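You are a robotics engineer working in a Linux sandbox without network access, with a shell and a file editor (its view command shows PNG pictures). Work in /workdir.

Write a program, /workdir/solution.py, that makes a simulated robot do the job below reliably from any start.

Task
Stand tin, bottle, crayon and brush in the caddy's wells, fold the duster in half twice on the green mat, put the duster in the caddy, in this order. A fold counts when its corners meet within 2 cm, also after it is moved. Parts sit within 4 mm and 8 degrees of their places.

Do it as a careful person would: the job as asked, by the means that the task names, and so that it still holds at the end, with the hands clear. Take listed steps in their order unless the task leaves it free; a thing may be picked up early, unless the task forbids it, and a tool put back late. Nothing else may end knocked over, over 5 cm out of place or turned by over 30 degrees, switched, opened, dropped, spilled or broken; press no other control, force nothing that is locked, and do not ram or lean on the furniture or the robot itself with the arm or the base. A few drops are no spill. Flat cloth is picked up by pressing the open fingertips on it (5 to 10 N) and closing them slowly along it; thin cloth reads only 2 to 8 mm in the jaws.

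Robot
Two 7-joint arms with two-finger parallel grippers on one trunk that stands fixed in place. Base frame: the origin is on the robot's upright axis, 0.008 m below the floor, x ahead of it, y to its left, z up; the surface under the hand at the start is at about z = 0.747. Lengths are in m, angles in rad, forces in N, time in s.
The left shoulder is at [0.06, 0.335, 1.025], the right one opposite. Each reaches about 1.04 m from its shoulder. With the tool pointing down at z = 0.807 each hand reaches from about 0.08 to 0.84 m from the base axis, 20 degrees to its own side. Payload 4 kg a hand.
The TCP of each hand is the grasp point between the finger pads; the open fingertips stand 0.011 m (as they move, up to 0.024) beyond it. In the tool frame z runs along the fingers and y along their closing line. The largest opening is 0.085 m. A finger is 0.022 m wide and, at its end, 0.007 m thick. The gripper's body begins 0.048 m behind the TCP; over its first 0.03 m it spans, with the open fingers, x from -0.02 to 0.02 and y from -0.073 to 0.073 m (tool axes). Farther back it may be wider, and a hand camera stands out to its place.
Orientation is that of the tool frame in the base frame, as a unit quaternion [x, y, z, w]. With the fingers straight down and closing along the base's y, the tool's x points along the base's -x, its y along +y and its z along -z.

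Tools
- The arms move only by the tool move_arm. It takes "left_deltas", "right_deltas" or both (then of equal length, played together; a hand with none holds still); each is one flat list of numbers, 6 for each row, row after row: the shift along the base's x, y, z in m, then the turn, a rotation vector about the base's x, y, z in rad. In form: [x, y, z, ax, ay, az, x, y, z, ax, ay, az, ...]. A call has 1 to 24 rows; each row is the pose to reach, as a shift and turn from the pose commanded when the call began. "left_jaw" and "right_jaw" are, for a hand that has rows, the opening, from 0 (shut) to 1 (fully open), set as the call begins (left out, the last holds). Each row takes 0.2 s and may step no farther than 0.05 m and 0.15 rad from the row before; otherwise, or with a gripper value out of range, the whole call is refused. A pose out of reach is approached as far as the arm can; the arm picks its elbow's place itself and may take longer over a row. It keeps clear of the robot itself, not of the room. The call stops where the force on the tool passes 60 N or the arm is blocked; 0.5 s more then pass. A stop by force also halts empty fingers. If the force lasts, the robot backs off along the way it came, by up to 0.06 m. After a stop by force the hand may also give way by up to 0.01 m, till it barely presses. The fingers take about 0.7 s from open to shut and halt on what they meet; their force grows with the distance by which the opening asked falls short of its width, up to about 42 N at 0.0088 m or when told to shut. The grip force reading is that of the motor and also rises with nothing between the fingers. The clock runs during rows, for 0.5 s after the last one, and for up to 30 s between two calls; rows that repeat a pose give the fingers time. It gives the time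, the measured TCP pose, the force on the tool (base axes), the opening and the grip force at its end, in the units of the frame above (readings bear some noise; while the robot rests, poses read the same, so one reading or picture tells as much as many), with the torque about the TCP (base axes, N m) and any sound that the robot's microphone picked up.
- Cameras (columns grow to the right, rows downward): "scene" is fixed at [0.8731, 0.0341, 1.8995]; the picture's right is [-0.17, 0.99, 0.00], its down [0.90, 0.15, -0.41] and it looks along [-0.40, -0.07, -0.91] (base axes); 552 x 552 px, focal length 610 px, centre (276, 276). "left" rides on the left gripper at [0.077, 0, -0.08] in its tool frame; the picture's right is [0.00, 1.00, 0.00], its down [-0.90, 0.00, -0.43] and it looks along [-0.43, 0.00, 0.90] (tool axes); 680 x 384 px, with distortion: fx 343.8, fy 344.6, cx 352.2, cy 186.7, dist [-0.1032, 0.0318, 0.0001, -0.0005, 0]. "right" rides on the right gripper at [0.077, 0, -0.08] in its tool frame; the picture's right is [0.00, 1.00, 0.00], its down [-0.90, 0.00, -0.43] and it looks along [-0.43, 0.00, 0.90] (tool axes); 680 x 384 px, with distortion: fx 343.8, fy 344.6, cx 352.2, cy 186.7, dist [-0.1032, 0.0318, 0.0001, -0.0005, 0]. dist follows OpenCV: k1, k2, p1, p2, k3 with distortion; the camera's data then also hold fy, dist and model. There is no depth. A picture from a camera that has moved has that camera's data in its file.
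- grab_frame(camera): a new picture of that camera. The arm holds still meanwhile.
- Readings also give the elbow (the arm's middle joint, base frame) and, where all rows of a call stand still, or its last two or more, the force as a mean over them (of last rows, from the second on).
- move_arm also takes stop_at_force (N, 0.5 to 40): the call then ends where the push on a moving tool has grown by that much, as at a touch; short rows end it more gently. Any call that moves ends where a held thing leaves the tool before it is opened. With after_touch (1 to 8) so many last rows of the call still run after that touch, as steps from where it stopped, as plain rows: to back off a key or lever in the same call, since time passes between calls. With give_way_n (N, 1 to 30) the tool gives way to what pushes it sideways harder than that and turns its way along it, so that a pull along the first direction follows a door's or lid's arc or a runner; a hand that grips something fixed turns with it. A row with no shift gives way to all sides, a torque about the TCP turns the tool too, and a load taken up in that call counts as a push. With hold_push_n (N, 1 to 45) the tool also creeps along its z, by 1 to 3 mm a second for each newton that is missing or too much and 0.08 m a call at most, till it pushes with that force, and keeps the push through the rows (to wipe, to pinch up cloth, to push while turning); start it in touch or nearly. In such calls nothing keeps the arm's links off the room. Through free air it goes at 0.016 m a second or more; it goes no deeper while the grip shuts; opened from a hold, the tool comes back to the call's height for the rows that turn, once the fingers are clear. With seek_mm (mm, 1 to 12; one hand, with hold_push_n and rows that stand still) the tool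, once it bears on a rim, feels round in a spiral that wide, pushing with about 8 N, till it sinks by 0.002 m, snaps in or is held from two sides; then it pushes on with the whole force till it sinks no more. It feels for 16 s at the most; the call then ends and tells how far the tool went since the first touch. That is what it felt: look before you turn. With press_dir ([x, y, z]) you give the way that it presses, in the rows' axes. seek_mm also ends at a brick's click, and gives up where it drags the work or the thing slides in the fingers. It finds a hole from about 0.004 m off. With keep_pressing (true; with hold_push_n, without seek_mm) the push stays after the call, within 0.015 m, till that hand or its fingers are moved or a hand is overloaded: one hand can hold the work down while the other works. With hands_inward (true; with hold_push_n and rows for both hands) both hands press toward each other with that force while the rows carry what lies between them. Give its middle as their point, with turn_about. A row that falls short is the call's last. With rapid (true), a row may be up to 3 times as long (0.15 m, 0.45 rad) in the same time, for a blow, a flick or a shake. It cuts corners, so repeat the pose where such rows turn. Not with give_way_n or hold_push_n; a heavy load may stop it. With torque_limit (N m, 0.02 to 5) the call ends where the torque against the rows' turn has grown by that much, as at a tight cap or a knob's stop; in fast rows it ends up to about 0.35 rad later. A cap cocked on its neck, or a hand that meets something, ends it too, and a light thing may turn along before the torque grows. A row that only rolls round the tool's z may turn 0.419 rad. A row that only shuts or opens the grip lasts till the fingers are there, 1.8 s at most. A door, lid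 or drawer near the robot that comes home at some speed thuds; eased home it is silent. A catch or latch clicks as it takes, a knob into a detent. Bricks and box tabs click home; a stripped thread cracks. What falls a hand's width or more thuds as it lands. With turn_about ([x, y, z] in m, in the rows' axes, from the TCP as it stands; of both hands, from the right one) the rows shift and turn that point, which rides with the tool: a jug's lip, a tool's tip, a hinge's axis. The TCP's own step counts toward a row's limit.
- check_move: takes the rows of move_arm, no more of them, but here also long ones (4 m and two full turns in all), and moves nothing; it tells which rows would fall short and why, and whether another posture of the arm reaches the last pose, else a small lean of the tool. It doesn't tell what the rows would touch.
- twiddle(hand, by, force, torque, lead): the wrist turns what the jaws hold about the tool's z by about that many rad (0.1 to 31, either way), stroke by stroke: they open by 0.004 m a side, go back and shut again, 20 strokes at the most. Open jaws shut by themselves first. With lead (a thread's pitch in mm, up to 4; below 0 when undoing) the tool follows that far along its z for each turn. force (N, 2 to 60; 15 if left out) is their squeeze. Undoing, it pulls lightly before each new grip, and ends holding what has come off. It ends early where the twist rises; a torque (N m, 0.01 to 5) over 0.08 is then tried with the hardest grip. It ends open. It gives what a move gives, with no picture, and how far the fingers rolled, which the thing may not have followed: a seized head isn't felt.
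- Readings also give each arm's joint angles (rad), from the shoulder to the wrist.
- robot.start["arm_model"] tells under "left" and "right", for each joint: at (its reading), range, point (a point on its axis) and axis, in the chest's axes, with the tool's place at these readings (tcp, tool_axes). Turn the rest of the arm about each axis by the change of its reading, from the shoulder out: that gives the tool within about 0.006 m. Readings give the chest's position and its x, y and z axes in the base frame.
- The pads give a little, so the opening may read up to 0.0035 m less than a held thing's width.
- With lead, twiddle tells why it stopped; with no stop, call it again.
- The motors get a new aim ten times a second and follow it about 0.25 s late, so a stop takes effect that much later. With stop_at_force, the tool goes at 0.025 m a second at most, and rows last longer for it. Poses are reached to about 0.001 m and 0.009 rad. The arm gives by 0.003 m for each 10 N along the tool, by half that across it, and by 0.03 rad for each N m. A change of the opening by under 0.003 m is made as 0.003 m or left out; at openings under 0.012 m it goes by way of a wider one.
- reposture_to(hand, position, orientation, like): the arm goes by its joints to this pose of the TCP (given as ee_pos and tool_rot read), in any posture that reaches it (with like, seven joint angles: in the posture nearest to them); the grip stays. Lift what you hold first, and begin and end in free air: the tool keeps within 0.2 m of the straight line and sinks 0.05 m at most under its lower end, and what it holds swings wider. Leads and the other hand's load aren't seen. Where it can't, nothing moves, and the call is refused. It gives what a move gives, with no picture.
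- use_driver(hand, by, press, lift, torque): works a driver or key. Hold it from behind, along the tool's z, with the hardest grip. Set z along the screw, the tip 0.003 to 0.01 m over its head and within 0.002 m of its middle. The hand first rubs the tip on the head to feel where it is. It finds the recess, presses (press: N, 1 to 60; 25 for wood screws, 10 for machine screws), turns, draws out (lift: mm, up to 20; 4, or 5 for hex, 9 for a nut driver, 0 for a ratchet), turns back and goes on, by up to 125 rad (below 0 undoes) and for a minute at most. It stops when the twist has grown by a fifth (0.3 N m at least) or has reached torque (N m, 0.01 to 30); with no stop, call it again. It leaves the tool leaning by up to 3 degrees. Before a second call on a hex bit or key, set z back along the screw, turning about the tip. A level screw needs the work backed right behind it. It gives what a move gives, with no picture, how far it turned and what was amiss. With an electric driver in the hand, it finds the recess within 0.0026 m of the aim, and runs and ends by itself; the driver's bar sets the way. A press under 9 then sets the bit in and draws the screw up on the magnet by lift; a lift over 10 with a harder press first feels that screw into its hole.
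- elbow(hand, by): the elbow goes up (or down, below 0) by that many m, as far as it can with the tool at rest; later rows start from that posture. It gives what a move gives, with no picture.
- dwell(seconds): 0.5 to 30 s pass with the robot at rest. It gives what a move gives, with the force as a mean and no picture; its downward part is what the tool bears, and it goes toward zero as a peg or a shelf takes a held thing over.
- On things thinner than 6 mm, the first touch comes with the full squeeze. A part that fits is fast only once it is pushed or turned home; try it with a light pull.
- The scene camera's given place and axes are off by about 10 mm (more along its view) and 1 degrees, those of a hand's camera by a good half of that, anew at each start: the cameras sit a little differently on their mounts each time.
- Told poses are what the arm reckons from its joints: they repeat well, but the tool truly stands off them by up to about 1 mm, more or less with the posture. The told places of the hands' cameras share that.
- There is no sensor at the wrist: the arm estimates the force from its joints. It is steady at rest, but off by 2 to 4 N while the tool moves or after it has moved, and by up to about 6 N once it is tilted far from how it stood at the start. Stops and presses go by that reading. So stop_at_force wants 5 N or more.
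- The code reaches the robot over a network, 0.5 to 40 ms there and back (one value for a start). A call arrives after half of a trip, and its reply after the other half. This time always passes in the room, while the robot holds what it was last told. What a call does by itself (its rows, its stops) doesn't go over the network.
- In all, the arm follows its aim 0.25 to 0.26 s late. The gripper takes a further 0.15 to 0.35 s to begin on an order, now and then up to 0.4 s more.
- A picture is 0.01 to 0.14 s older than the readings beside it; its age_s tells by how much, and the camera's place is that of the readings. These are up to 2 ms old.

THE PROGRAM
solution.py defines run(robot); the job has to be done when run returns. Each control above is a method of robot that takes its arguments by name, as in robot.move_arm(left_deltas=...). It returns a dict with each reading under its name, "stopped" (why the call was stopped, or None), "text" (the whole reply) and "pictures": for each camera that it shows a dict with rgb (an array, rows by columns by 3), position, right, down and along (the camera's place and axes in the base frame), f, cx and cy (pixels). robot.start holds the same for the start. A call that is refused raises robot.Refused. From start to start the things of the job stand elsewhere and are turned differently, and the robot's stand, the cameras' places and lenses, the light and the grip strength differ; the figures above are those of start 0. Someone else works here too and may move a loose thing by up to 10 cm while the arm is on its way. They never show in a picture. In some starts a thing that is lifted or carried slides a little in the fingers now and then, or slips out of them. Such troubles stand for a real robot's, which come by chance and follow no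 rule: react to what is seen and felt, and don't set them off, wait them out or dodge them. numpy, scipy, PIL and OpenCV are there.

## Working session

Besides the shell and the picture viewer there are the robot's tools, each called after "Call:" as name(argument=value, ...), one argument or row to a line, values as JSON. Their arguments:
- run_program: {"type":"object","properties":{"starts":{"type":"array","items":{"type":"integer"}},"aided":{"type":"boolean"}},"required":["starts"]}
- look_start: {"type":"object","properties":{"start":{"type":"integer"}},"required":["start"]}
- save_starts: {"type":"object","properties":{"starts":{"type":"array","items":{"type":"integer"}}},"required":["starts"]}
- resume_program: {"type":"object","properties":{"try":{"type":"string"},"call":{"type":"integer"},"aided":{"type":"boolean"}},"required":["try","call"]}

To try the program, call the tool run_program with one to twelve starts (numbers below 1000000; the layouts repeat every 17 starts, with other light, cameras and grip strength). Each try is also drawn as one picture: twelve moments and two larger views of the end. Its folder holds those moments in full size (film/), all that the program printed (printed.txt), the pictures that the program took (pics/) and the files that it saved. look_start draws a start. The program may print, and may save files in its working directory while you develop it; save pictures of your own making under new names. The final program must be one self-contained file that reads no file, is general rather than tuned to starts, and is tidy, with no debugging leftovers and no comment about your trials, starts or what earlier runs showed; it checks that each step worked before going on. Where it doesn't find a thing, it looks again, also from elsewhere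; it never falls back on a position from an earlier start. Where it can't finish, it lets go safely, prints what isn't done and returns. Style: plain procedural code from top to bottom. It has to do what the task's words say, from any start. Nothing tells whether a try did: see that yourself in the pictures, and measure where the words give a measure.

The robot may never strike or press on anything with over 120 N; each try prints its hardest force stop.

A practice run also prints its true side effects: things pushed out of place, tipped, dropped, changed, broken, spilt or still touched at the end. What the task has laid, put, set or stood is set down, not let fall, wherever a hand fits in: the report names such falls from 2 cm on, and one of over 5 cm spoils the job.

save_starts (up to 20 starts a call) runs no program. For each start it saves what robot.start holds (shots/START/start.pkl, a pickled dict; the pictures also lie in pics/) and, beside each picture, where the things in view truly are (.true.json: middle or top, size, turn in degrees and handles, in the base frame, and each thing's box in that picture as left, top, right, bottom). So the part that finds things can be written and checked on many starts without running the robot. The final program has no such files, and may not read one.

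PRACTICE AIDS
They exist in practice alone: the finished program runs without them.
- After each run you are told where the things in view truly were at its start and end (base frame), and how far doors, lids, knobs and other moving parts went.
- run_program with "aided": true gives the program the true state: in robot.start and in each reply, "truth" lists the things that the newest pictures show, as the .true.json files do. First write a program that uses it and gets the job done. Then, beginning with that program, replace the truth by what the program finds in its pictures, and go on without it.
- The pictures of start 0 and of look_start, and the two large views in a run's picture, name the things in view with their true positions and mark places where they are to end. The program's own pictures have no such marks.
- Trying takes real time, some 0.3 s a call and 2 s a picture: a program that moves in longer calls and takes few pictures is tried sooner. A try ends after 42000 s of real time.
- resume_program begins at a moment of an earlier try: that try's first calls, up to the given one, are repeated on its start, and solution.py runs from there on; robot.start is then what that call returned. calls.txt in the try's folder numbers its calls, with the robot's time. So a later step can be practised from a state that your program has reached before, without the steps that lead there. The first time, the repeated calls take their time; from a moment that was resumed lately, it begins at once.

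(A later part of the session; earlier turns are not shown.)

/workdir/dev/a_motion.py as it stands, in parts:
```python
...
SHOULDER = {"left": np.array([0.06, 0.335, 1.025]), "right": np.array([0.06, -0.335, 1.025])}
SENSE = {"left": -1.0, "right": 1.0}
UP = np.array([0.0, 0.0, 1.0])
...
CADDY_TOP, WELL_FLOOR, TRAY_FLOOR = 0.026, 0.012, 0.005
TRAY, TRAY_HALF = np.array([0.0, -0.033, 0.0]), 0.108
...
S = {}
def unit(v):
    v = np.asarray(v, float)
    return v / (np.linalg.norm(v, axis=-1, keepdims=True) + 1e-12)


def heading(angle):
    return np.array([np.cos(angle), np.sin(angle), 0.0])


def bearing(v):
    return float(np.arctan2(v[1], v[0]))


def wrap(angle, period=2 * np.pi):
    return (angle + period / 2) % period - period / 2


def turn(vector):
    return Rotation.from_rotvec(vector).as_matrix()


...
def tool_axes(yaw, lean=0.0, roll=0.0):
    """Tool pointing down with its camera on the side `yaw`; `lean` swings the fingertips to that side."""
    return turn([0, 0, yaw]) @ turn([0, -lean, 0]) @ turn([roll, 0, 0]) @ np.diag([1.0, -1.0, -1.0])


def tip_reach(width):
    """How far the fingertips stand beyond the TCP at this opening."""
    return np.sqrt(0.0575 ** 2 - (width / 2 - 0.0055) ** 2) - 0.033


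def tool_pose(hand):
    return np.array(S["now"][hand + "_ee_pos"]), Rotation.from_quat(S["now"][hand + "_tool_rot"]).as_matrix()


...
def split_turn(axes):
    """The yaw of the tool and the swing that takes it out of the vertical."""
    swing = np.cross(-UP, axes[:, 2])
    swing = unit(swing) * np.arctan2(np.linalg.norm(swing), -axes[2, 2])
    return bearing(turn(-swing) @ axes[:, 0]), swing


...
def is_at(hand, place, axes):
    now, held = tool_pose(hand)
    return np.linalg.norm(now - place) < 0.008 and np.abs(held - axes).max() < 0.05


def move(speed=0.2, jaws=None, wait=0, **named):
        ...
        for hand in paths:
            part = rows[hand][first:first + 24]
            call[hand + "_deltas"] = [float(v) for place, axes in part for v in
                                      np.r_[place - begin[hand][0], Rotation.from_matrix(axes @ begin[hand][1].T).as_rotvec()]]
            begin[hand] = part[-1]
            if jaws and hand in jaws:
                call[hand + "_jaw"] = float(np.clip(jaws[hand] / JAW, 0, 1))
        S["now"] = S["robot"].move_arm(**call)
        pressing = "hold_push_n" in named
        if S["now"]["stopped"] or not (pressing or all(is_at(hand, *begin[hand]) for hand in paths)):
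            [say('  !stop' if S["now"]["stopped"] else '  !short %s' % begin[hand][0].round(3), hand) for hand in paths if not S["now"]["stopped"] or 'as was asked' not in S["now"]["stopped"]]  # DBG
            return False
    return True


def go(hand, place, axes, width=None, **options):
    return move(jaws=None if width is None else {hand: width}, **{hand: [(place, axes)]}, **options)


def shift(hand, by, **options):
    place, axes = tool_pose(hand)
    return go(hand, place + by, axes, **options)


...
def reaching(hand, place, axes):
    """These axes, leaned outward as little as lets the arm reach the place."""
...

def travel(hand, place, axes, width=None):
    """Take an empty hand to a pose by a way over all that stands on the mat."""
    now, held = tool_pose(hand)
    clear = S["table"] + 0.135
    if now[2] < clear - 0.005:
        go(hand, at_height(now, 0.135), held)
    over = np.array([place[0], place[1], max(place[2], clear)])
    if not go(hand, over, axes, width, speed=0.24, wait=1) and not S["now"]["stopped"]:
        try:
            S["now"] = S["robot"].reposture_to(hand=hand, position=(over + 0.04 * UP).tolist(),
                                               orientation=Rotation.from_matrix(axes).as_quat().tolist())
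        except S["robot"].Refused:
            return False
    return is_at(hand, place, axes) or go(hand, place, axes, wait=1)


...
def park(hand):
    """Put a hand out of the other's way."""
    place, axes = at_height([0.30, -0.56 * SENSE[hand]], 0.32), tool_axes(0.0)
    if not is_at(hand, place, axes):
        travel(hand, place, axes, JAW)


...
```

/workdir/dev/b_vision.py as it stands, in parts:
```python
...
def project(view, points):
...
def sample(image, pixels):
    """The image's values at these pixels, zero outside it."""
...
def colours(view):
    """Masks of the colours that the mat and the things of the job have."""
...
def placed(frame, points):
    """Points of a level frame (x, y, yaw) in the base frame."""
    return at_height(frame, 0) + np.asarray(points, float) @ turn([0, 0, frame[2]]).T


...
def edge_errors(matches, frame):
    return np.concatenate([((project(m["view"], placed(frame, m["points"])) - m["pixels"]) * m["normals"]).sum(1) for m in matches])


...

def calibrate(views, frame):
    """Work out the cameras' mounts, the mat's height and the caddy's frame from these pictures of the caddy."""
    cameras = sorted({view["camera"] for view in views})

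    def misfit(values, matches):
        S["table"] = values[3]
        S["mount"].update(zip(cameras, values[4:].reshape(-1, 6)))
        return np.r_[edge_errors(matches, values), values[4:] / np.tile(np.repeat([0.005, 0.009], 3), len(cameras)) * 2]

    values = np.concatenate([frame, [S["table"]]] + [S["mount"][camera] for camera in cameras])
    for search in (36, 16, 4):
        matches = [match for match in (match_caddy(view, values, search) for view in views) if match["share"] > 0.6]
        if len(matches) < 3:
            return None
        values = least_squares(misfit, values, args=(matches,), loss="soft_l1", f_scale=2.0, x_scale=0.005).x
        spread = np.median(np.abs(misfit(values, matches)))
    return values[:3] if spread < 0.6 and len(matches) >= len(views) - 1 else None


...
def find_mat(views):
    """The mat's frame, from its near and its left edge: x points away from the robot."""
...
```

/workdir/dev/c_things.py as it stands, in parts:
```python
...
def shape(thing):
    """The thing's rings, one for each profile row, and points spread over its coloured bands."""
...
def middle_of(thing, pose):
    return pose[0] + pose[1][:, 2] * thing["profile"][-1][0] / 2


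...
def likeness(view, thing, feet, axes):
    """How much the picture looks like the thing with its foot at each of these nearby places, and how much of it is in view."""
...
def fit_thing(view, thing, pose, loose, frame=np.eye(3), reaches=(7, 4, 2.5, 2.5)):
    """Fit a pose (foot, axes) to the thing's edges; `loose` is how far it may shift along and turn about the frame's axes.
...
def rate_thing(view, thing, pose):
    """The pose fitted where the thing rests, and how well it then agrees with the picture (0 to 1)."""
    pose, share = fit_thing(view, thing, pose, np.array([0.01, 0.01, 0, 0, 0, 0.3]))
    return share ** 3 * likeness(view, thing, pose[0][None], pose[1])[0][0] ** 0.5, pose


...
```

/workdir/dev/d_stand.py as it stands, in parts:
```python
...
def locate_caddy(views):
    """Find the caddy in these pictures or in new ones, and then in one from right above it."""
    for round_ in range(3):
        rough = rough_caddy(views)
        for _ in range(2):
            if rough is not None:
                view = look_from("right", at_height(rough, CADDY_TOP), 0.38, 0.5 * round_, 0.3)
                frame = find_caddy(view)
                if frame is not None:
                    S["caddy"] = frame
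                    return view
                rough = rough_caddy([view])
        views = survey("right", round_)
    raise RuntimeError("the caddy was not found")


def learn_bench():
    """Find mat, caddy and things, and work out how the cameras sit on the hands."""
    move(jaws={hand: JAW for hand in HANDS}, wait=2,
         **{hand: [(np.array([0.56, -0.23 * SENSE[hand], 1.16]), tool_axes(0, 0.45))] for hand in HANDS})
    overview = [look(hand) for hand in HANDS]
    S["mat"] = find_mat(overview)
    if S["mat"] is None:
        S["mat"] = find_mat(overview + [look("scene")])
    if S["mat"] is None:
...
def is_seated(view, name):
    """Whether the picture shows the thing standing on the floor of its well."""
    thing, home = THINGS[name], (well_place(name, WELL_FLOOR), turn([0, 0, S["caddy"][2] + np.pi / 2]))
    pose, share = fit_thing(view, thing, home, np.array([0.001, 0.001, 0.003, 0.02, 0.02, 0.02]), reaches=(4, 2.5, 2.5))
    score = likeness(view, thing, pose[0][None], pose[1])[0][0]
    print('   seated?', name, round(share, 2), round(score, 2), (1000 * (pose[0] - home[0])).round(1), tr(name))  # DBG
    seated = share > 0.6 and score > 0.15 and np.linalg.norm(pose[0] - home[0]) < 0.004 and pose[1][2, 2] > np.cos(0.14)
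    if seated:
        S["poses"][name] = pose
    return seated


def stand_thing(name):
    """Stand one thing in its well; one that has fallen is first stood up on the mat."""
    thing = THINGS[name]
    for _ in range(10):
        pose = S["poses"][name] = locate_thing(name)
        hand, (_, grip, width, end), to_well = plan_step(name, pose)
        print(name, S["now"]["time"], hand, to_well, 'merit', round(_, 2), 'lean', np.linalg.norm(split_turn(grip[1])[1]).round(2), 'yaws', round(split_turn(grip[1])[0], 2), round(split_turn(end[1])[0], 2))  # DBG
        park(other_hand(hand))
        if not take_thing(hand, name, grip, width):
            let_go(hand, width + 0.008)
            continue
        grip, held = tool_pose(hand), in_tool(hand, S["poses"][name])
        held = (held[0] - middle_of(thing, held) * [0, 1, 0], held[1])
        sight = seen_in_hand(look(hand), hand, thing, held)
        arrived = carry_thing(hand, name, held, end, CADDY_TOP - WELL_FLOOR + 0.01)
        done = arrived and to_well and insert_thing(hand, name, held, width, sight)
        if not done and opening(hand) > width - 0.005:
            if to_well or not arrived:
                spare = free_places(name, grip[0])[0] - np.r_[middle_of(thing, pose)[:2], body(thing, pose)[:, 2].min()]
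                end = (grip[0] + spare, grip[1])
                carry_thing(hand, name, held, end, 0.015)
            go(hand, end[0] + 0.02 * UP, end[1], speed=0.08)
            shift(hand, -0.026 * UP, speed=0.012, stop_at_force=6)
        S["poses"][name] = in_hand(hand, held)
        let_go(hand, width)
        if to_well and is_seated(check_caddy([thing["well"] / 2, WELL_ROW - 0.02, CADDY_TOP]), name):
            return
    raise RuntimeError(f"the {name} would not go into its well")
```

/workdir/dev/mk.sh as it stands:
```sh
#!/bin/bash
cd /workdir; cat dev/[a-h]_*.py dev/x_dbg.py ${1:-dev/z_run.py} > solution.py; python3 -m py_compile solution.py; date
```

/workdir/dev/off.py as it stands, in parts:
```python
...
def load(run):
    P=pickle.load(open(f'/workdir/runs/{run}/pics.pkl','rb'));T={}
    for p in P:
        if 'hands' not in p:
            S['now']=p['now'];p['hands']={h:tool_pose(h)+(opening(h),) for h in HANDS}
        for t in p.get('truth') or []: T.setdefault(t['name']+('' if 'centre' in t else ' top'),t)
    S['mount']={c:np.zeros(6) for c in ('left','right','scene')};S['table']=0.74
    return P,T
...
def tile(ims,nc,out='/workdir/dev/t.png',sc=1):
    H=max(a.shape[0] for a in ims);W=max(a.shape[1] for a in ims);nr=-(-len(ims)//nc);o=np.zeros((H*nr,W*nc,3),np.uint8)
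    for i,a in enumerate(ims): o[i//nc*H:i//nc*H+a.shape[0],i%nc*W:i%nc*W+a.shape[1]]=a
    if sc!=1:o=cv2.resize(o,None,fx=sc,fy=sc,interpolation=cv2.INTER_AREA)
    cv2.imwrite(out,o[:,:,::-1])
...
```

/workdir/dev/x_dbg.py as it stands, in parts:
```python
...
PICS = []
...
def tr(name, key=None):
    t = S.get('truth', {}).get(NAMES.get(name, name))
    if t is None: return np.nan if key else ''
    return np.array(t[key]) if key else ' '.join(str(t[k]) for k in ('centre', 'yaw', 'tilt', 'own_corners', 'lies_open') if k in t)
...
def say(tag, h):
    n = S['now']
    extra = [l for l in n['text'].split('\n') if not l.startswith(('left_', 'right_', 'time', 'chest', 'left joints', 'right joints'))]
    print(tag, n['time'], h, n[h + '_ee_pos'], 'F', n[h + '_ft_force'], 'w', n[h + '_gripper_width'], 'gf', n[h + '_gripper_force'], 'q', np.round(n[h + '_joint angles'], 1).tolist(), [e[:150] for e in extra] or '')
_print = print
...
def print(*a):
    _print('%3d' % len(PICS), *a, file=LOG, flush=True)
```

```bash
cd /workdir; grep seated runs/00[89]_*/log.txt | cut -c1-110; cat > dev/t5.py <<'E'
exec(open('/workdir/dev/off.py').read())
ims=[]
for r in ('009_start11','009_start5','009_start12'):
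    P,T=load(r)
    c=[p for p in P if 'check_caddy' in p['tag']]
    ims+=[c[-1]['rgb']]
ims+=[c[0]['rgb']]
tile(ims,2)
E
python3 dev/t5.py
```

```text
runs/009_start11/log.txt: 18    seated? tin 0.88 0.32 [-0.5  0.8  1.3] [0.821, -0.124, 0.77] -26.0 0
runs/009_start11/log.txt: 24    seated? bottle 0.9 0.53 [ 0.4  0.4 -1.5] [0.842, -0.183, 0.795] 0.0 0
runs/009_start11/log.txt: 30    seated? crayon 0.96 0.48 [-0.2  0.6 -1.9] [0.858, -0.233, 0.788] 52.0 0
runs/009_start11/log.txt: 40    seated? brush 0.85 0.27 [-0.6 -0.2  0.9] [0.638, -0.029, 0.76] 150.0 0
runs/009_start12/log.txt: 18    seated? tin 1.0 0.99 [-2.   0.5 -1.5] [0.584, -0.213, 0.77] 34.0 0
runs/009_start12/log.txt: 24    seated? bottle 0.94 0.57 [ 0.2  0.7 -0.6] [0.523, -0.217, 0.795] 21.0 0
runs/009_start12/log.txt: 30    seated? crayon 0.89 0.65 [-0.6  0.  -0.1] [0.47, -0.222, 0.788] 3.0 0
runs/009_start12/log.txt: 37    seated? brush 1.0 0.67 [-2.5 -0.6  1. ] [0.414, -0.227, 0.772] 94.0 0
runs/009_start14/log.txt: 18    seated? tin 0.85 0.26 [-2.4  0.8 -0.8] [0.634, -0.164, 0.762] -156.0 0
runs/009_start14/log.txt: 25    seated? bottle 0.9 0.5 [-1.4  1.4 -2. ] [0.696, -0.174, 0.787] -167.0 0
runs/009_start5/log.txt: 18    seated? tin 0.86 0.31 [0.3 1.2 0.8] [0.824, -0.296, 0.762] 119.0 0
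runs/009_start5/log.txt: 24    seated? bottle 0.93 0.38 [ 0.2  0.7 -2.4] [0.806, -0.356, 0.787] 32.0 0
runs/009_start5/log.txt: 31    seated? crayon 0.86 0.19 [-0.2  0.5 -2.2] [0.789, -0.405, 0.78] 27.0 0
runs/009_start5/log.txt: 37    seated? brush 1.0 0.99 [ 0.   0.  -2.8] [0.772, -0.458, 0.764] 161.0 0
```

View /workdir/dev/t.png

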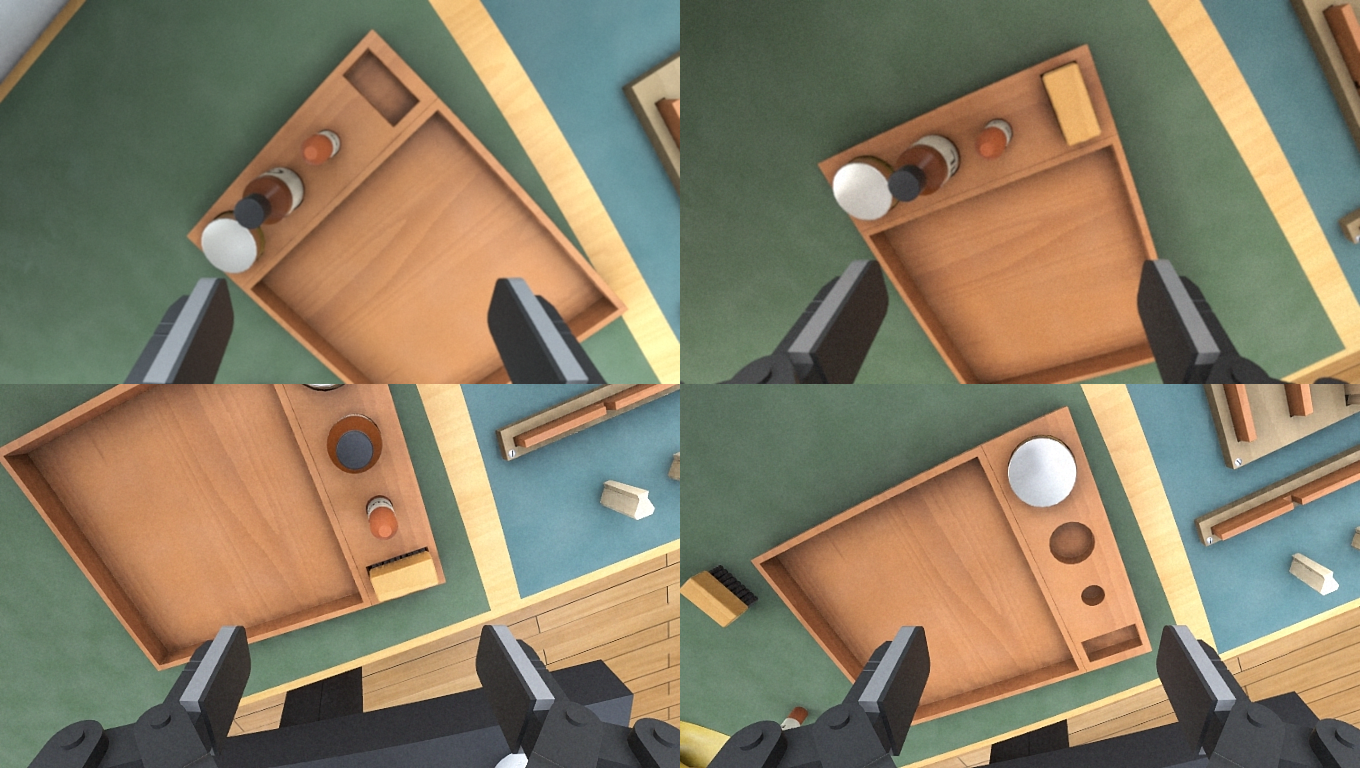

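```bash
cd /workdir/dev; python3 - <<'E'
import re
def sub(f,a,b):
    s=open(f).read(); assert s.count(a)==1,(f,a,s.count(a)); open(f,'w').write(s.replace(a,b))
sub('a_motion.py','''    if not go(hand, over, axes, width, speed=0.24, wait=1) and not S["now"]["stopped"]:
        try:
            S["now"] = S["robot"].reposture_to(hand=hand, position=(over + 0.04 * UP).tolist(),
                                               orientation=Rotation.from_matrix(axes).as_quat().tolist())
        except S["robot"].Refused:
            return False
    return is_at(hand, place, axes) or go(hand, place, axes, wait=1)
''','''    if is_cramped(hand) or not go(hand, over, axes, width, speed=0.24, wait=1) and not S["now"]["stopped"]:
        reposture(hand, over + 0.04 * UP, axes)
        return go(hand, place, axes, width, wait=1)
    return is_at(hand, place, axes) or go(hand, place, axes, wait=1)
''')
sub('a_motion.py','''def travel(hand''','''def is_cramped(hand):
    """Whether the arm has drifted into a posture with its elbow down or its wrist bent over."""
    joints = S["now"][hand + "_joint angles"]
    return joints[5] < 0.1 or max(abs(joints[2]), abs(joints[4])) > 1.9


def reposture(hand, place, axes):
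    """Go to a pose by the joints, into the posture with the elbow up and the wrist bent down."""
    out = bearing(place - SHOULDER[hand])
    like = [SENSE[hand] * out, 0.8, 0.0, 1.2, 0.0, 1.1, SENSE[hand] * wrap(split_turn(axes)[0] - out) - 0.25]
    try:
        S["now"] = S["robot"].reposture_to(hand=hand, position=place.tolist(), like=like,
                                           orientation=Rotation.from_matrix(axes).as_quat().tolist())
        say('  !reposture', hand)  # DBG
    except S["robot"].Refused:
        pass


def travel(hand''')
sub('a_motion.py','''        pressing = "hold_push_n" in named
''','''        trace(paths)  # DBG
        pressing = "hold_push_n" in named
''')
sub('c_things.py','''    pose, share = fit_thing(view, thing, pose, np.array([0.01, 0.01, 0, 0, 0, 0.3]))
    return share ** 3 * likeness(view, thing, pose[0][None], pose[1])[0][0] ** 0.5, pose
''','''    fits = []
    for tilt, weight in ((0.0, 1.0), (0.04, 0.75)):
        fitted, share = fit_thing(view, thing, pose, np.array([0.01, 0.01, 0, tilt, tilt, 0.3]))
        fits.append((weight * share ** 3 * likeness(view, thing, fitted[0][None], fitted[1])[0][0] ** 0.5, fitted))
        if not 0.06 < fits[0][0] < 0.5:
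            break
    return max(fits, key=lambda fit: fit[0] * (fit[1][1][:, 2] @ pose[1][:, 2] > np.cos(0.15)))
''')
sub('b_vision.py','''def calibrate(views, frame):
    """Work out the cameras' mounts, the mat's height and the caddy's frame from these pictures of the caddy."""
    cameras = sorted({view["camera"] for view in views})

    def misfit(values, matches):
        S["table"] = values[3]
        S["mount"].update(zip(cameras, values[4:].reshape(-1, 6)))
        return np.r_[edge_errors(matches, values), values[4:] / np.tile(np.repeat([0.005, 0.009], 3), len(cameras)) * 2]
''','''def calibrate(views, frame, felt=None):
    """Work out the cameras' mounts, the mat's height (unless it was felt) and the caddy's frame from these pictures of the caddy."""
    cameras = sorted({view["camera"] for view in views})

    def misfit(values, matches):
        S["table"] = felt or values[3]
        S["mount"].update(zip(cameras, values[4:].reshape(-1, 6)))
        return np.r_[edge_errors(matches, values), values[4:] / np.tile(np.repeat([0.005, 0.009], 3), len(cameras)) * 2]
''')
sub('d_stand.py','''    S["caddy"] = frame
    S["mat"] = find_mat(overview)
''','''    S["caddy"] = frame
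    print('cal0', S["caddy"].round(4), round(S["table"], 4))  # DBG
    frame = calibrate(views, frame, feel_table())
    S["caddy"] = S["caddy"] if frame is None else frame
    S["mat"] = find_mat(overview)
''')
sub('d_stand.py','''def learn_bench():''','''def feel_table():
    """The mat's height from a light touch on the tray's floor, or None."""
    park("left")
    spot = placed(S["caddy"], TRAY + (TRAY_FLOOR + tip_reach(0) + 0.012) * UP)
    spot -= 0.05 * heading(bearing(spot - SHOULDER["right"]))
    travel("right", spot, reaching("right", spot + 0.1 * UP, tool_axes(0.0)), 0.0)
    touched = not shift("right", -0.024 * UP, speed=0.012, stop_at_force=6)
    height = tool_pose("right")[0][2] - tip_reach(0) + 0.0005 - TRAY_FLOOR
    return height if touched and abs(height - S["table"]) < 0.008 else None


def learn_bench():''')
sub('d_stand.py','''    print('   seated?', name, round(share, 2), round(score, 2), (1000 * (pose[0] - home[0])).round(1), tr(name))  # DBG
    seated = share > 0.6 and score > 0.15 and np.linalg.norm(pose[0] - home[0]) < 0.004 and pose[1][2, 2] > np.cos(0.14)
''','''    top = pose[0] + shape(thing)[0][-1][0] * [0.6, 0.6, 1] @ pose[1].T
    coloured = sample(colours(view)[thing["profile"][-1][2]], project(view, top)).mean()
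    print('   seated?', name, round(share, 2), round(score, 2), round(coloured, 2), (1000 * (pose[0] - home[0])).round(1), tr(name))  # DBG
    seated = share > 0.6 and score > 0.12 and coloured > 0.4 and np.linalg.norm(pose[0] - home[0]) < 0.005 and pose[1][2, 2] > np.cos(0.14)
''')
sub('d_stand.py','''        held = (held[0] - middle_of(thing, held) * [0, 1, 0], held[1])
''','''        squared = turn(np.cross(held[1][:, 2], unit(held[1][:, 2] * [1, 0, 1]))) @ held[1]
        held = (middle_of(thing, held) * [1, 0, 1] - middle_of(thing, (0, squared)), squared)
''')
open('x_dbg.py','a').write('''
MOVES = open('moves.txt', 'w')
def trace(paths):
    n = S['now']
    for h in paths: _print(len(PICS), n['time'], h, n[h + '_ee_pos'], np.round(n[h + '_joint angles'], 1).tolist(), n[h + '_ft_force'], n[h + '_gripper_width'], file=MOVES, flush=True)
''')
E
sed -i 's/top = pose\[0\] + shape(thing)\[0\]\[-1\]\[0\] \* \[0.6, 0.6, 1\] @ pose\[1\].T/top = pose[0] + (shape(thing)[0][-1][0] * [0.6, 0.6, 1]) @ pose[1].T/' d_stand.py; ./mk.sh
```

```text
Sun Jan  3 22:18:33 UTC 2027
```

Call:
run_program(
  starts=[11,14,1,2,3,6],
  aided=true,
)

```text
start 11: the program ran to its end; ended at 215 s after 97 calls; force stops 0; side effects: none; picture: runs/010_start11/film.png
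truly, at the start (base frame, m): caddy middle [0.739, -0.237, 0.756], turned -71.0 degrees; wax tin middle [0.421, 0.064, 0.758], turned 0.0 degrees; oil bottle middle [0.43, -0.052, 0.783], turned 67.0 degrees; filler crayon middle [0.477, -0.168, 0.776], turned 15.0 degrees; buffing brush middle [0.591, -0.015, 0.76], turned 123.0 degrees; duster middle [0.468, 0.251, 0.762], its own corners [[0.587, 0.304, 0.746], [0.49, 0.256, 0.744], [0.387, 0.123, 0.744], [0.452, 0.325, 0.744]], 28% lying open; green mat top [0.702, 0.046, 0.743], turned 99.0 degrees; caddy top [0.708, -0.247, 0.748], turned 109.0 degrees; drawer pull middle [0.528, -0.534, 0.764], turned -81.0 degrees; short divider middle [0.72, -0.473, 0.759], turned -81.0 degrees; long divider middle [0.606, -0.547, 0.759], turned -81.0 degrees
truly, at the end (base frame, m): caddy middle [0.739, -0.237, 0.756], turned -71.0 degrees; wax tin middle [0.473, 0.044, 0.767], turned 48.0 degrees; oil bottle middle [0.43, -0.052, 0.783], turned 67.0 degrees; filler crayon middle [0.477, -0.168, 0.776], turned 15.0 degrees; buffing brush middle [0.591, -0.015, 0.76], turned 123.0 degrees; duster middle [0.468, 0.251, 0.762], its own corners [[0.587, 0.304, 0.746], [0.49, 0.256, 0.744], [0.387, 0.123, 0.744], [0.452, 0.325, 0.744]], 28% lying open; green mat top [0.702, 0.046, 0.743], turned 99.0 degrees; caddy top [0.708, -0.247, 0.748], turned 109.0 degrees; scrap tray middle [0.411, 0.495, 0.754], turned -81.0 degrees
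FAILED the tin was not found

start 14: the program ran to its end; ended at 188 s after 113 calls; force stops 0; side effects: none; picture: runs/010_start14/film.png
truly, at the start (base frame, m): caddy middle [0.692, -0.29, 0.748], turned -11.0 degrees; wax tin middle [0.488, -0.149, 0.75], turned -149.0 degrees; oil bottle middle [0.649, -0.07, 0.775], turned -156.0 degrees; filler crayon middle [0.474, 0.109, 0.769], turned 91.0 degrees; buffing brush middle [0.451, 0.057, 0.752], turned -105.0 degrees; duster middle [0.573, 0.192, 0.755], its own corners [[0.699, 0.209, 0.737], [0.6, 0.187, 0.736], [0.451, 0.108, 0.736], [0.581, 0.237, 0.773]], 19% lying open; green mat top [0.655, 0.008, 0.735], turned 87.0 degrees; caddy top [0.686, -0.322, 0.74], turned 169.0 degrees; scrap tray middle [0.468, 0.509, 0.746], turned -93.0 degrees; short divider middle [0.561, -0.503, 0.751], turned -93.0 degrees; drawer pull middle [0.359, -0.522, 0.756], turned -93.0 degrees; short divider middle [0.558, -0.545, 0.751], turned -93.0 degrees; long divider middle [0.433, -0.551, 0.751], turned -93.0 degrees
truly, at the end (base frame, m): caddy middle [0.692, -0.29, 0.748], turned -11.0 degrees; wax tin middle [0.635, -0.163, 0.762], turned -160.0 degrees; oil bottle middle [0.697, -0.174, 0.787], turned -166.0 degrees; filler crayon middle [0.747, -0.185, 0.78], turned 48.0 degrees; buffing brush middle [0.802, -0.194, 0.764], turned -101.0 degrees; duster middle [0.573, 0.192, 0.755], its own corners [[0.699, 0.209, 0.737], [0.6, 0.187, 0.736], [0.456, 0.102, 0.736], [0.581, 0.237, 0.773]], 19% lying open; green mat top [0.655, 0.008, 0.735], turned 87.0 degrees; caddy top [0.686, -0.322, 0.74], turned 169.0 degrees; drawer pull middle [0.356, -0.581, 0.756], turned -93.0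 degrees; drawer pull middle [0.359, -0.522, 0.756], turned -93.0 degrees; long divider middle [0.433, -0.551, 0.751], turned -93.0 degrees; scrap tray middle [0.468, 0.509, 0.746], turned -93.0 degrees; drawer end middle [0.323, -0.79, 0.763], turned -93.0 degrees; drawer face middle [0.387, -0.794, 0.76], turned -93.0 degrees; drawer side middle [0.556, -0.588, 0.763], turned -93.0 degrees; drawer side middle [0.553, -0.633, 0.763], turned -93.0 degrees

start 1: the program ran to its end; ended at 134 s after 75 calls; force stops 0; side effects: none; picture: runs/010_start1/film.png
truly, at the start (base frame, m): caddy middle [0.531, -0.255, 0.761], turned -82.0 degrees; wax tin middle [0.651, -0.068, 0.762], turned 115.0 degrees; oil bottle middle [0.569, -0.01, 0.787], turned -135.0 degrees; filler crayon middle [0.477, 0.09, 0.781], turned -122.0 degrees; buffing brush middle [0.391, -0.058, 0.764], turned 42.0 degrees; duster middle [0.501, 0.246, 0.767], its own corners [[0.6, 0.312, 0.75], [0.522, 0.251, 0.748], [0.428, 0.105, 0.748], [0.507, 0.301, 0.75]], 25% lying open; green mat top [0.618, 0.039, 0.748], turned 96.0 degrees; caddy top [0.499, -0.259, 0.753], turned 98.0 degrees; short divider middle [0.608, -0.48, 0.763], turned -84.0 degrees; scrap tray middle [0.352, 0.503, 0.759], turned -84.0 degrees; drawer pull middle [0.412, -0.531, 0.769], turned -84.0 degrees; short divider middle [0.612, -0.522, 0.763], turned -84.0 degrees; long divider middle [0.49, -0.548, 0.763], turned -84.0 degrees
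truly, at the end (base frame, m): caddy middle [0.459, -0.241, 0.761], turned -81.0 degrees; wax tin middle [0.639, 0.081, 0.762], turned 115.0 degrees; oil bottle middle [0.569, -0.01, 0.787], turned -135.0 degrees; filler crayon middle [0.477, 0.09, 0.781], turned -122.0 degrees; buffing brush middle [0.391, -0.058, 0.764], turned 42.0 degrees; duster middle [0.501, 0.246, 0.767], its own corners [[0.6, 0.312, 0.75], [0.522, 0.251, 0.748], [0.428, 0.105, 0.748], [0.507, 0.301, 0.75]], 25% lying open; green mat top [0.618, 0.039, 0.748], turned 96.0 degrees; caddy top [0.427, -0.246, 0.753], turned 99.0 degrees; cherry insert middle [0.314, 0.643, 0.785], turned -84.0 degrees; cherry insert middle [0.264, 0.638, 0.785], turned -84.0 degrees; cherry insert middle [0.364, 0.648, 0.785], turned -84.0 degrees; cherry insert middle [0.414, 0.654, 0.785], turned -84.0 degrees; scrap tray middle [0.352, 0.503, 0.759], turned -84.0 degrees; shelf unit middle [0.502, 0.655, 0.796], turned -84.0 degrees
FAILED the caddy was not found

start 2: the program ran to its end; ended at 415 s after 204 calls; force stops 0; side effects: none; picture: runs/010_start2/film.png
truly, at the start (base frame, m): caddy middle [0.625, -0.274, 0.75], turned -80.0 degrees; wax tin middle [0.49, -0.112, 0.752], turned 163.0 degrees; oil bottle middle [0.617, -0.022, 0.777], turned 168.0 degrees; filler crayon middle [0.589, -0.128, 0.77], turned 173.0 degrees; buffing brush middle [0.561, 0.058, 0.754], turned 101.0 degrees; duster middle [0.52, 0.252, 0.756], its own corners [[0.632, 0.278, 0.738], [0.528, 0.262, 0.738], [0.391, 0.161, 0.738], [0.537, 0.309, 0.74]], 26% lying open; green mat top [0.706, 0.01, 0.737], turned 99.0 degrees; caddy top [0.592, -0.279, 0.742], turned 100.0 degrees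; drawer pull middle [0.526, -0.569, 0.758], turned -81.0 degrees; short divider middle [0.719, -0.509, 0.753], turned -81.0 degrees
truly, at the end (base frame, m): caddy middle [0.625, -0.274, 0.75], turned -80.0 degrees; wax tin middle [0.724, -0.176, 0.764], turned 142.0 degrees; oil bottle middle [0.735, -0.238, 0.789], turned -84.0 degrees; filler crayon middle [0.744, -0.289, 0.782], turned 51.0 degrees; buffing brush middle [0.752, -0.344, 0.766], turned 10.0 degrees; duster middle [0.52, 0.252, 0.756], its own corners [[0.632, 0.278, 0.738], [0.528, 0.262, 0.738], [0.391, 0.161, 0.738], [0.537, 0.309, 0.74]], 26% lying open; green mat top [0.706, 0.01, 0.737], turned 99.0 degrees; caddy top [0.592, -0.28, 0.742], turned 100.0 degrees; scrap tray middle [0.419, 0.462, 0.748], turned -81.0 degrees

start 3: the program ran to its end; ended at 216 s after 121 calls; force stops 0; side effects: none; picture: runs/010_start3/film.png
truly, at the start (base frame, m): caddy middle [0.572, -0.255, 0.747], turned -89.0 degrees; wax tin middle [0.335, -0.208, 0.749], turned 110.0 degrees; oil bottle middle [0.563, -0.01, 0.774], turned 88.0 degrees; filler crayon middle [0.345, -0.102, 0.767], turned 124.0 degrees; buffing brush middle [0.424, 0.009, 0.751], turned 34.0 degrees; duster middle [0.537, 0.18, 0.754], its own corners [[0.644, 0.217, 0.735], [0.554, 0.187, 0.735], [0.489, 0.108, 0.739], [0.551, 0.218, 0.745]], 20% lying open; green mat top [0.622, -0.061, 0.734], turned 88.0 degrees; caddy top [0.539, -0.256, 0.739], turned 91.0 degrees; scrap tray middle [0.422, 0.435, 0.745], turned -92.0 degrees; short divider middle [0.543, -0.573, 0.75], turned -92.0 degrees
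truly, at the end (base frame, m): caddy middle [0.572, -0.255, 0.747], turned -89.0 degrees; wax tin middle [0.684, -0.173, 0.761], turned 93.0 degrees; oil bottle middle [0.687, -0.234, 0.786], turned 108.0 degrees; filler crayon middle [0.687, -0.287, 0.779], turned 142.0 degrees; buffing brush middle [0.687, -0.342, 0.763], turned -179.0 degrees; duster middle [0.537, 0.18, 0.754], its own corners [[0.644, 0.217, 0.735], [0.554, 0.187, 0.735], [0.489, 0.108, 0.739], [0.551, 0.218, 0.745]], 20% lying open; green mat top [0.622, -0.061, 0.734], turned 88.0 degrees; caddy top [0.539, -0.256, 0.739], turned 91.0 degrees; drawer pull middle [0.342, -0.598, 0.755], turned -92.0 degrees; drawer pull middle [0.34, -0.658, 0.755], turned -92.0 degrees; long divider middle [0.416, -0.625, 0.75], turned -92.0 degrees; scrap tray middle [0.422, 0.435, 0.745], turned -92.0 degrees; short divider middle [0.543, -0.573, 0.75], turned -92.0 degrees; drawer side middle [0.54, -0.658, 0.762], turned -92.0 degrees; short divider middle [0.542, -0.615, 0.75], turned -92.0 degrees; shelf unit middle [0.59, 0.566, 0.782], turned -92.0 degrees

start 6: the program ran to its end; ended at 441 s after 246 calls; force stops 0; side effects: none; picture: runs/010_start6/film.png
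truly, at the start (base frame, m): caddy middle [0.56, -0.394, 0.757], turned -94.0 degrees; wax tin middle [0.687, -0.182, 0.759], turned 175.0 degrees; oil bottle middle [0.567, -0.223, 0.784], turned -139.0 degrees; filler crayon middle [0.671, -0.087, 0.777], turned -92.0 degrees; buffing brush middle [0.472, -0.118, 0.761], turned -67.0 degrees; duster middle [0.602, 0.101, 0.765], its own corners [[0.708, 0.139, 0.747], [0.63, 0.099, 0.745], [0.484, 0.029, 0.745], [0.631, 0.167, 0.745]], 24% lying open; green mat top [0.725, -0.088, 0.744], turned 87.0 degrees; caddy top [0.527, -0.392, 0.749], turned 86.0 degrees; drawer pull middle [0.436, -0.62, 0.765], turned -93.0 degrees
truly, at the end (base frame, m): caddy middle [0.56, -0.394, 0.757], turned -94.0 degrees; wax tin middle [0.678, -0.323, 0.771], turned 168.0 degrees; oil bottle middle [0.675, -0.383, 0.796], turned -110.0 degrees; filler crayon middle [0.672, -0.437, 0.789], turned -171.0 degrees; buffing brush middle [0.668, -0.491, 0.773], turned 176.0 degrees; duster middle [0.602, 0.101, 0.765], its own corners [[0.708, 0.139, 0.747], [0.63, 0.099, 0.745], [0.484, 0.029, 0.745], [0.631, 0.167, 0.745]], 24% lying open; green mat top [0.725, -0.088, 0.744], turned 87.0 degrees; caddy top [0.527, -0.392, 0.749], turned 86.0 degrees; short divider middle [0.637, -0.599, 0.76], turned -93.0 degrees; short divider middle [0.635, -0.641, 0.76], turned -93.0 degrees; drawer side middle [0.633, -0.684, 0.772], turned -93.0 degrees; long divider middle [0.51, -0.649, 0.76], turned -93.0 degrees; drawer side middle [0.631, -0.729, 0.772], turned -93.0 degrees; drawer pull middle [0.436, -0.62, 0.765], turned -93.0 degrees; cherry insert middle [0.465, 0.558, 0.782], turned -93.0 degrees; scrap tray middle [0.532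, 0.412, 0.755], turned -93.0 degrees
FAILED the brush would not go into its well
```

```bash
cd /workdir; for s in 11 1; do echo == $s; cut -c1-190 runs/010_start$s/log.txt | head -32; done
```

```text
== 11
 10 cal0 [ 0.7392 -0.236   5.0411] 0.7456
 10 cal [ 0.7397 -0.2363  5.0444] 0.7434 [0.704 0.045 0.161] [0.739, -0.237, 0.756] -71.0 0
 13    spot 0.79 False [0.4213 0.0649 0.7434]
 13 tin 80.6 right True merit 7.7 lean 0.3 yaws 0.79 0.33
 14    take 0.67 [0.1 0.4 0. ] [ 0.4  1.3 -0.2]
 15    take 0.73 [0. 0. 0.] [ 0.4  1.4 -0.2]
 16    in hand 0.98 1 [ 0.4  0.4 -0.5] [ 0.1 -0.   0.3]
 16   !stop 91.2 right [0.5185, 0.0147, 0.8338] F [0.9, 0.1, -0.7] w 0.0412 gf 0.0 q [0.3, 0.7, -0.5, 1.7, 0.6, 0.6, -0.5] ['stopped in row 8 (right hand): the held thing left the tool; the 
 17    seated? tin 0.53 0.04 0.0 [ 0.4 -1.2 10.8] [0.473, 0.044, 0.767] 48.0 87
 18    spot 0.0 False [0.4789 0.0424 0.7434]
 18    spot 0.01 True [0.4829 0.0341 0.7671]
 21    spot 0.02 False [0.4217 0.2295 0.7434]
 21    spot 0.06 True [0.4553 0.2402 0.7671]
 22    spot 0.02 False [0.4212 0.2297 0.7434]
 22    spot 0.04 True [0.4188 0.229  0.7722]
 23    spot 0.01 False [ 0.4238 -0.0533  0.7434]
 23    spot 0.02 True [ 0.4104 -0.0567  0.7671]
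 24    spot 0.01 False [0.4625 0.0553 0.7434]
 24    spot 0.09 True [0.4745 0.045  0.7662]
 25    spot 0.02 False [0.4162 0.2327 0.7434]
 25    spot 0.09 True [0.4342 0.2142 0.7671]
 26    spot 0.0 False [ 0.5817 -0.0186  0.7434]
 26    spot 0.01 True [ 0.6076 -0.007   0.7671]
 29    spot 0.01 False [ 0.4297 -0.0572  0.7434]
 29    spot 0.02 True [ 0.4266 -0.0699  0.7671]
 30    spot 0.0 False [ 0.5834 -0.0185  0.7434]
 30    spot 0.01 True [ 0.6068 -0.0041  0.7671]
 31    spot 0.01 False [0.4797 0.0321 0.7434]
 31    spot 0.11 True [0.4612 0.0546 0.7665]
 32    spot 0.01 False [0.4818 0.0314 0.7434]
 32    spot 0.12 True [0.46   0.0555 0.7671]
 33    spot 0.0 False [ 0.8154 -0.1142  0.7694]
== 1
 10 cal0 [ 0.5313 -0.2551  4.8498] 0.7491
 10 cal [ 0.5314 -0.2552  4.851 ] 0.7481 [0.622 0.033 0.109] [0.531, -0.255, 0.761] -82.0 0
 13    spot 0.6 False [ 0.651  -0.0681  0.7481]
 13 tin 78.6 right True merit 8.0 lean 0.0 yaws 0.52 0.31
 14    take 0.88 [0.2 0.4 0. ] [0.2 0.2 0.5]
 15    take 0.6 [0.2 0.1 0. ] [0.4 0.3 0.5]
 16    in hand 0.9 1 [-0.  -0.1 -0.3] [-0.1 -0.1  0. ]
 17    caddy 0.07 [0. 0. 0.]
 17    in hand 0.9 1 [-0.1 -0.4 -0.5] [ 0.1 -0.2  0. ]
 29   !reposture 133.0 right [0.4465, -0.0935, 1.1469] F [-2.1, 0.5, 0.4] w 0.0847 gf 0.1 q [0.1, 0.2, -0.6, 1.4, 0.1, 1.3, 0.2] 
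 30 FAILED the caddy was not found
```

```bash
cd /workdir; for s in 2 6; do echo == $s; grep -v "spot 0.0" runs/010_start$s/log.txt | cut -c1-170 | grep -v "take\|caddy 0" | head -50; done; grep "cal" runs/010*/log.txt
```

```text
== 2
 10 cal0 [ 0.6242 -0.2733  4.8802] 0.738
 10 cal [ 0.6243 -0.2735  4.8824] 0.7368 [0.707 0.008 0.153] [0.625, -0.274, 0.75] -80.0 0
 13    spot 0.72 False [ 0.4894 -0.1119  0.7368]
 13 tin 80.4 right True merit 8.0 lean 0.0 yaws 0.52 0.14
 16    in hand 0.92 1 [ 0.1 -0.3 -0.4] [-0.  -0.3  0. ]
 17    in hand 0.95 1 [ 0.  -0.1 -0.5] [ 0.1 -0.5  0. ]
 17    held err [ 0.4  0.6 -0.6] tilt 0.5 0
 17    lowered 0.0119
 18    seated? tin 0.85 0.27 1.0 [-0.9  1.3 -0.2] [0.724, -0.176, 0.764] 142.0 0
 19    spot 0.68 False [ 0.6159 -0.0216  0.7368]
 19 bottle 105.5 right True merit 7.98 lean 0.0 yaws 0.52 -0.66
 22    in hand 0.87 1 [ 0.3 -0.5 -0.2] [ 0.4  0.8 -0. ]
 22   !stop 117.6 right [0.6965, -0.1692, 0.8476] F [-1.9, 0.2, 1.5] w 0.0273 gf 0.1 q [0.1, 1.0, -0.3, 0.9, 0.3, 1.3, -0.7] ['stopped in row 11 (right hand): the held th
 23    seated? bottle 0.36 0.01 0.0 [ 2.  -1.   1.4] [0.657, -0.075, 0.754] -160.0 90
 27    spot 0.47 True [ 0.6696 -0.1096  0.7565]
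 27 bottle 132.4 right False merit 7.53 lean 0.4 yaws 1.92 0.25
 30    in hand 0.88 1 [-2.7 -0.9  2.4] [ 0.  -0.1  0.6]
 30   !short [ 0.468 -0.083  0.864] 151.8 right [0.4783, -0.0816, 0.8646] F [-0.5, -1.9, -1.0] w 0.0327 gf 12.2 q [0.3, 1.1, -0.8, 2.5, 2.4, 1.7, -2.7] ['right hand out o
 31    spot 0.46 True [ 0.6546 -0.0748  0.754 ]
 31 bottle 170.7 right False merit 7.53 lean 0.4 yaws 1.93 0.26
 34    in hand 0.92 1 [-2.5 -0.3  2.5] [-0.  -0.8 -0.1]
 34   !stop 187.4 right [0.4987, -0.0745, 0.8137] F [0.7, -1.3, 0.8] w 0.0276 gf 0.1 q [0.3, 1.1, -0.8, 2.4, 2.4, 1.5, -2.3] ['stopped in row 20 (right hand): the held th
 34   !reposture 197.7 right [0.5059, -0.0701, 0.9337] F [-1.0, -0.7, 2.1] w 0.0468 gf 0.0 q [0.4, 0.6, -0.2, 1.4, 0.1, 1.1, -1.2] 
 38    spot 0.26 True [ 0.5498 -0.093   0.754 ]
 39    spot 0.27 True [ 0.5498 -0.093   0.754 ]
 41    spot 0.24 True [ 0.5499 -0.093   0.754 ]
 45    spot 0.17 True [ 0.5494 -0.0931  0.754 ]
 46    spot 0.34 True [ 0.5492 -0.0934  0.754 ]
 46 bottle 283.5 left False merit 7.54 lean 0.4 yaws 0.78 -0.79
 49    in hand 0.98 1 [-1.4  0.2  0.9] [-0.  -0.9 -0.3]
 49   !reposture 320.6 left [0.2995, 0.5604, 1.0971] F [-0.2, -2.0, 2.2] w 0.0465 gf 0.1 q [-0.8, 0.0, -0.0, 1.6, 0.0, 1.4, 0.8] 
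 50    spot 0.76 False [ 0.4798 -0.0802  0.7368]
 50 bottle 325.6 right True merit 7.98 lean 0.0 yaws 0.52 -0.65
 53    in hand 0.92 1 [-0.2 -0.6 -0.1] [-0.2 -0.2  0. ]
 54    in hand 0.9 1 [-0.3 -0.1 -0.4] [-0.1 -0.2  0. ]
 54    held err [-1.7  1.5 -1.9] tilt 1.3 0
 54    lowered 0.0117
 55    seated? bottle 0.92 0.57 1.0 [-0.6  0.7 -1.8] [0.735, -0.238, 0.789] -84.0 0
 56    spot 0.89 False [ 0.588  -0.1273  0.7368]
 56 crayon 353.1 right True merit 7.95 lean 0.0 yaws 1.31 -0.84
 59    in hand 0.97 1 [-0.3 -0.6  1.2] [ 0.1  0.9 -0. ]
 60    in hand 0.94 1 [-0.5 -0.2  2.6] [-0.   0.7  0. ]
 60    held err [-0.6  1.6 -1.3] tilt 0.2 0
 60    lowered 0.011
 61    seated? crayon 0.88 0.52 1.0 [-0.1  0.1 -1.1] [0.744, -0.289, 0.782] 51.0 0
 62    spot 0.75 False [0.5592 0.0586 0.7368]
 62 brush 383.4 right True merit 7.94 lean 0.0 yaws 0.2 -1.4
 65    in hand 0.96 1 [ 0.  -0.1 -0. ] [-0.  -0.3  0. ]
 66    in hand 0.94 1 [-0.1  0.  -0.3] [-0.  -0.5  0. ]
 66    held err [-0.3  0.  -1.2] tilt 1.5 0
== 6
 10 cal0 [ 0.5598 -0.3943  4.647 ] 0.7441
 10 cal [ 0.5598 -0.3943  4.6469] 0.7442 [ 0.727 -0.089 -0.039] [0.56, -0.394, 0.757] -94.0 0
 13    spot 0.53 False [ 0.6863 -0.182   0.7442]
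 13 tin 81.6 right True merit 8.0 lean 0.0 yaws 0.26 0.14
 16    in hand 0.92 1 [ 0.1  0.1 -0.5] [-0.1 -0.3 -0. ]
 17    in hand 0.94 1 [ 0.2  0.  -0.8] [-0.1 -0.2 -0. ]
 17    held err [ 0.6  0.  -0.7] tilt 0.5 1
 17    lowered 0.0121
 18    seated? tin 0.9 0.35 1.0 [-1.3  1.3 -1.2] [0.678, -0.323, 0.771] 168.0 0
 19    spot 0.74 False [ 0.5664 -0.2231  0.7442]
 19 bottle 105.6 right True merit 7.98 lean 0.0 yaws 0.26 0.74
 22    in hand 0.93 1 [-0.7 -0.   1. ] [ 0.4  0.4 -0.1]
 23    in hand 0.89 1 [-0.6  0.1  1.1] [ 0.4  0.5 -0.1]
 23    held err [-1.5 -1.  -0.6] tilt 1.2 0
 23    lowered 0.0122
 24    seated? bottle 0.96 0.65 1.0 [-0.7  1.4 -1.3] [0.675, -0.383, 0.796] -110.0 0
 25    spot 0.84 False [ 0.6705 -0.0863  0.7442]
 25 crayon 133.6 right True merit 7.97 lean 0.0 yaws 0.26 -1.12
 28    in hand 0.97 1 [ 0.6 -0.1  0.6] [ 0.1  0.8 -0. ]
 29    in hand 0.94 1 [ 0.8 -0.   0.9] [ 0.1  1.1 -0. ]
 29    held err [-0.3  1.1 -0.3] tilt 0.2 0
 29    lowered 0.0251
 30    in hand 0.97 1 [0.7 0.2 1.1] [ 0.1  1.2 -0. ]
 30    held err [-0.5  1.9 -0.7] tilt 0.2 0
 30    lowered 0.0117
 31    seated? crayon 0.86 0.63 1.0 [-0.5 -0.3 -1.5] [0.672, -0.437, 0.789] -171.0 0
 32    spot 0.45 False [ 0.4725 -0.1178  0.7442]
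 32 brush 164.6 right True merit 7.94 lean 0.0 yaws 0.41 -1.64
 35    in hand 0.98 1 [ 0.2 -0.2 -0.2] [-0.   0.1 -0. ]
 36    in hand 0.96 1 [ 0.2  0.  -0.2] [ 0.   0.  -0.2]
 36    held err [ 0.1 -0.7 -0.7] tilt 0.8 1
 36    lowered 0.0119
 37    seated? brush 1.0 0.48 0.06 [-0.2  0.9  0.2] [0.668, -0.491, 0.773] 176.0 0
 38    spot 0.37 False [ 0.6676 -0.4951  0.7702]
 38 brush 192.8 right True merit 7.89 lean 0.0 yaws -1.64 -1.64
 40    spot 0.18 False [ 0.6671 -0.496   0.7702]
 40    spot 0.31 True [ 0.6629 -0.5031  0.7562]
 40 brush 199.7 right False merit 5.59 lean 0.55 yaws -1.62 0.26
 42    spot 0.16 False [ 0.6704 -0.4951  0.7703]
 46    spot 0.37 False [ 0.6673 -0.4952  0.7702]
 46 brush 227.6 right True merit 7.89 lean 0.0 yaws -1.64 -1.64
 48    spot 0.24 False [ 0.6674 -0.4951  0.7702]
 48    spot 0.3 True [ 0.6605 -0.5032  0.7562]
 48 brush 234.4 right False merit 5.66 lean 0.55 yaws -1.62 0.26
 50    spot 0.14 True [ 0.6679 -0.4889  0.8022]
 54    spot 0.34 False [ 0.6679 -0.4952  0.7702]
 54 brush 262.2 right True merit 7.89 lean 0.0 yaws -1.64 -1.64
 57    spot 0.23 False [ 0.6672 -0.4962  0.7702]
 57    spot 0.27 True [ 0.6763 -0.504   0.7562]
 60    spot 0.26 False [ 0.671  -0.4954  0.7702]
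runs/010_start1/log.txt: 10 cal0 [ 0.5313 -0.2551  4.8498] 0.7491
runs/010_start1/log.txt: 10 cal [ 0.5314 -0.2552  4.851 ] 0.7481 [0.622 0.033 0.109] [0.531, -0.255, 0.761] -82.0 0
runs/010_start11/log.txt: 10 cal0 [ 0.7392 -0.236   5.0411] 0.7456
runs/010_start11/log.txt: 10 cal [ 0.7397 -0.2363  5.0444] 0.7434 [0.704 0.045 0.161] [0.739, -0.237, 0.756] -71.0 0
runs/010_start14/log.txt: 10 cal0 [ 0.6923 -0.2906  6.0976] 0.732
runs/010_start14/log.txt: 10 cal [ 0.6919 -0.2903  6.0916] 0.735 [ 0.657  0.005 -0.057] [0.692, -0.29, 0.748] -11.0 0
runs/010_start2/log.txt: 10 cal0 [ 0.6242 -0.2733  4.8802] 0.738
runs/010_start2/log.txt: 10 cal [ 0.6243 -0.2735  4.8824] 0.7368 [0.707 0.008 0.153] [0.625, -0.274, 0.75] -80.0 0
runs/010_start3/log.txt: 10 cal0 [ 0.572  -0.2551  4.7361] 0.7357
runs/010_start3/log.txt: 10 cal [ 0.572  -0.2552  4.7374] 0.7346 [ 0.63  -0.066 -0.022] [0.572, -0.255, 0.747] -89.0 0
runs/010_start6/log.txt: 10 cal0 [ 0.5598 -0.3943  4.647 ] 0.7441
runs/010_start6/log.txt: 10 cal [ 0.5598 -0.3943  4.6469] 0.7442 [ 0.727 -0.089 -0.039] [0.56, -0.394, 0.757] -94.0 0
```

```bash
cd /workdir; cat > dev/t5.py <<'E'
exec(open('/workdir/dev/off.py').read())
ims=[]
for r,ii in (('010_start11',(17,23)),('010_start1',(16,17,18,19)),('010_start6',(36,)),('010_start2',(37,))):
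    P,T=load(r)
    for i in ii: ims.append(P[i]['rgb']);print(r,i,P[i]['tag'])
tile(ims,2)
E
python3 dev/t5.py
```

```text
010_start11 17 look_from<look_at_thing<locate_thing
010_start11 23 look_from<look_at_thing<locate_thing
010_start1 16 insert_thing<stand_thing<run
010_start1 17 look_from<check_caddy<stand_thing
010_start1 18 look_from<locate_caddy<check_caddy
010_start1 19 look_from<locate_caddy<check_caddy
010_start6 36 look_from<check_caddy<stand_thing
010_start2 37 look_from<look_at_thing<locate_thing
```

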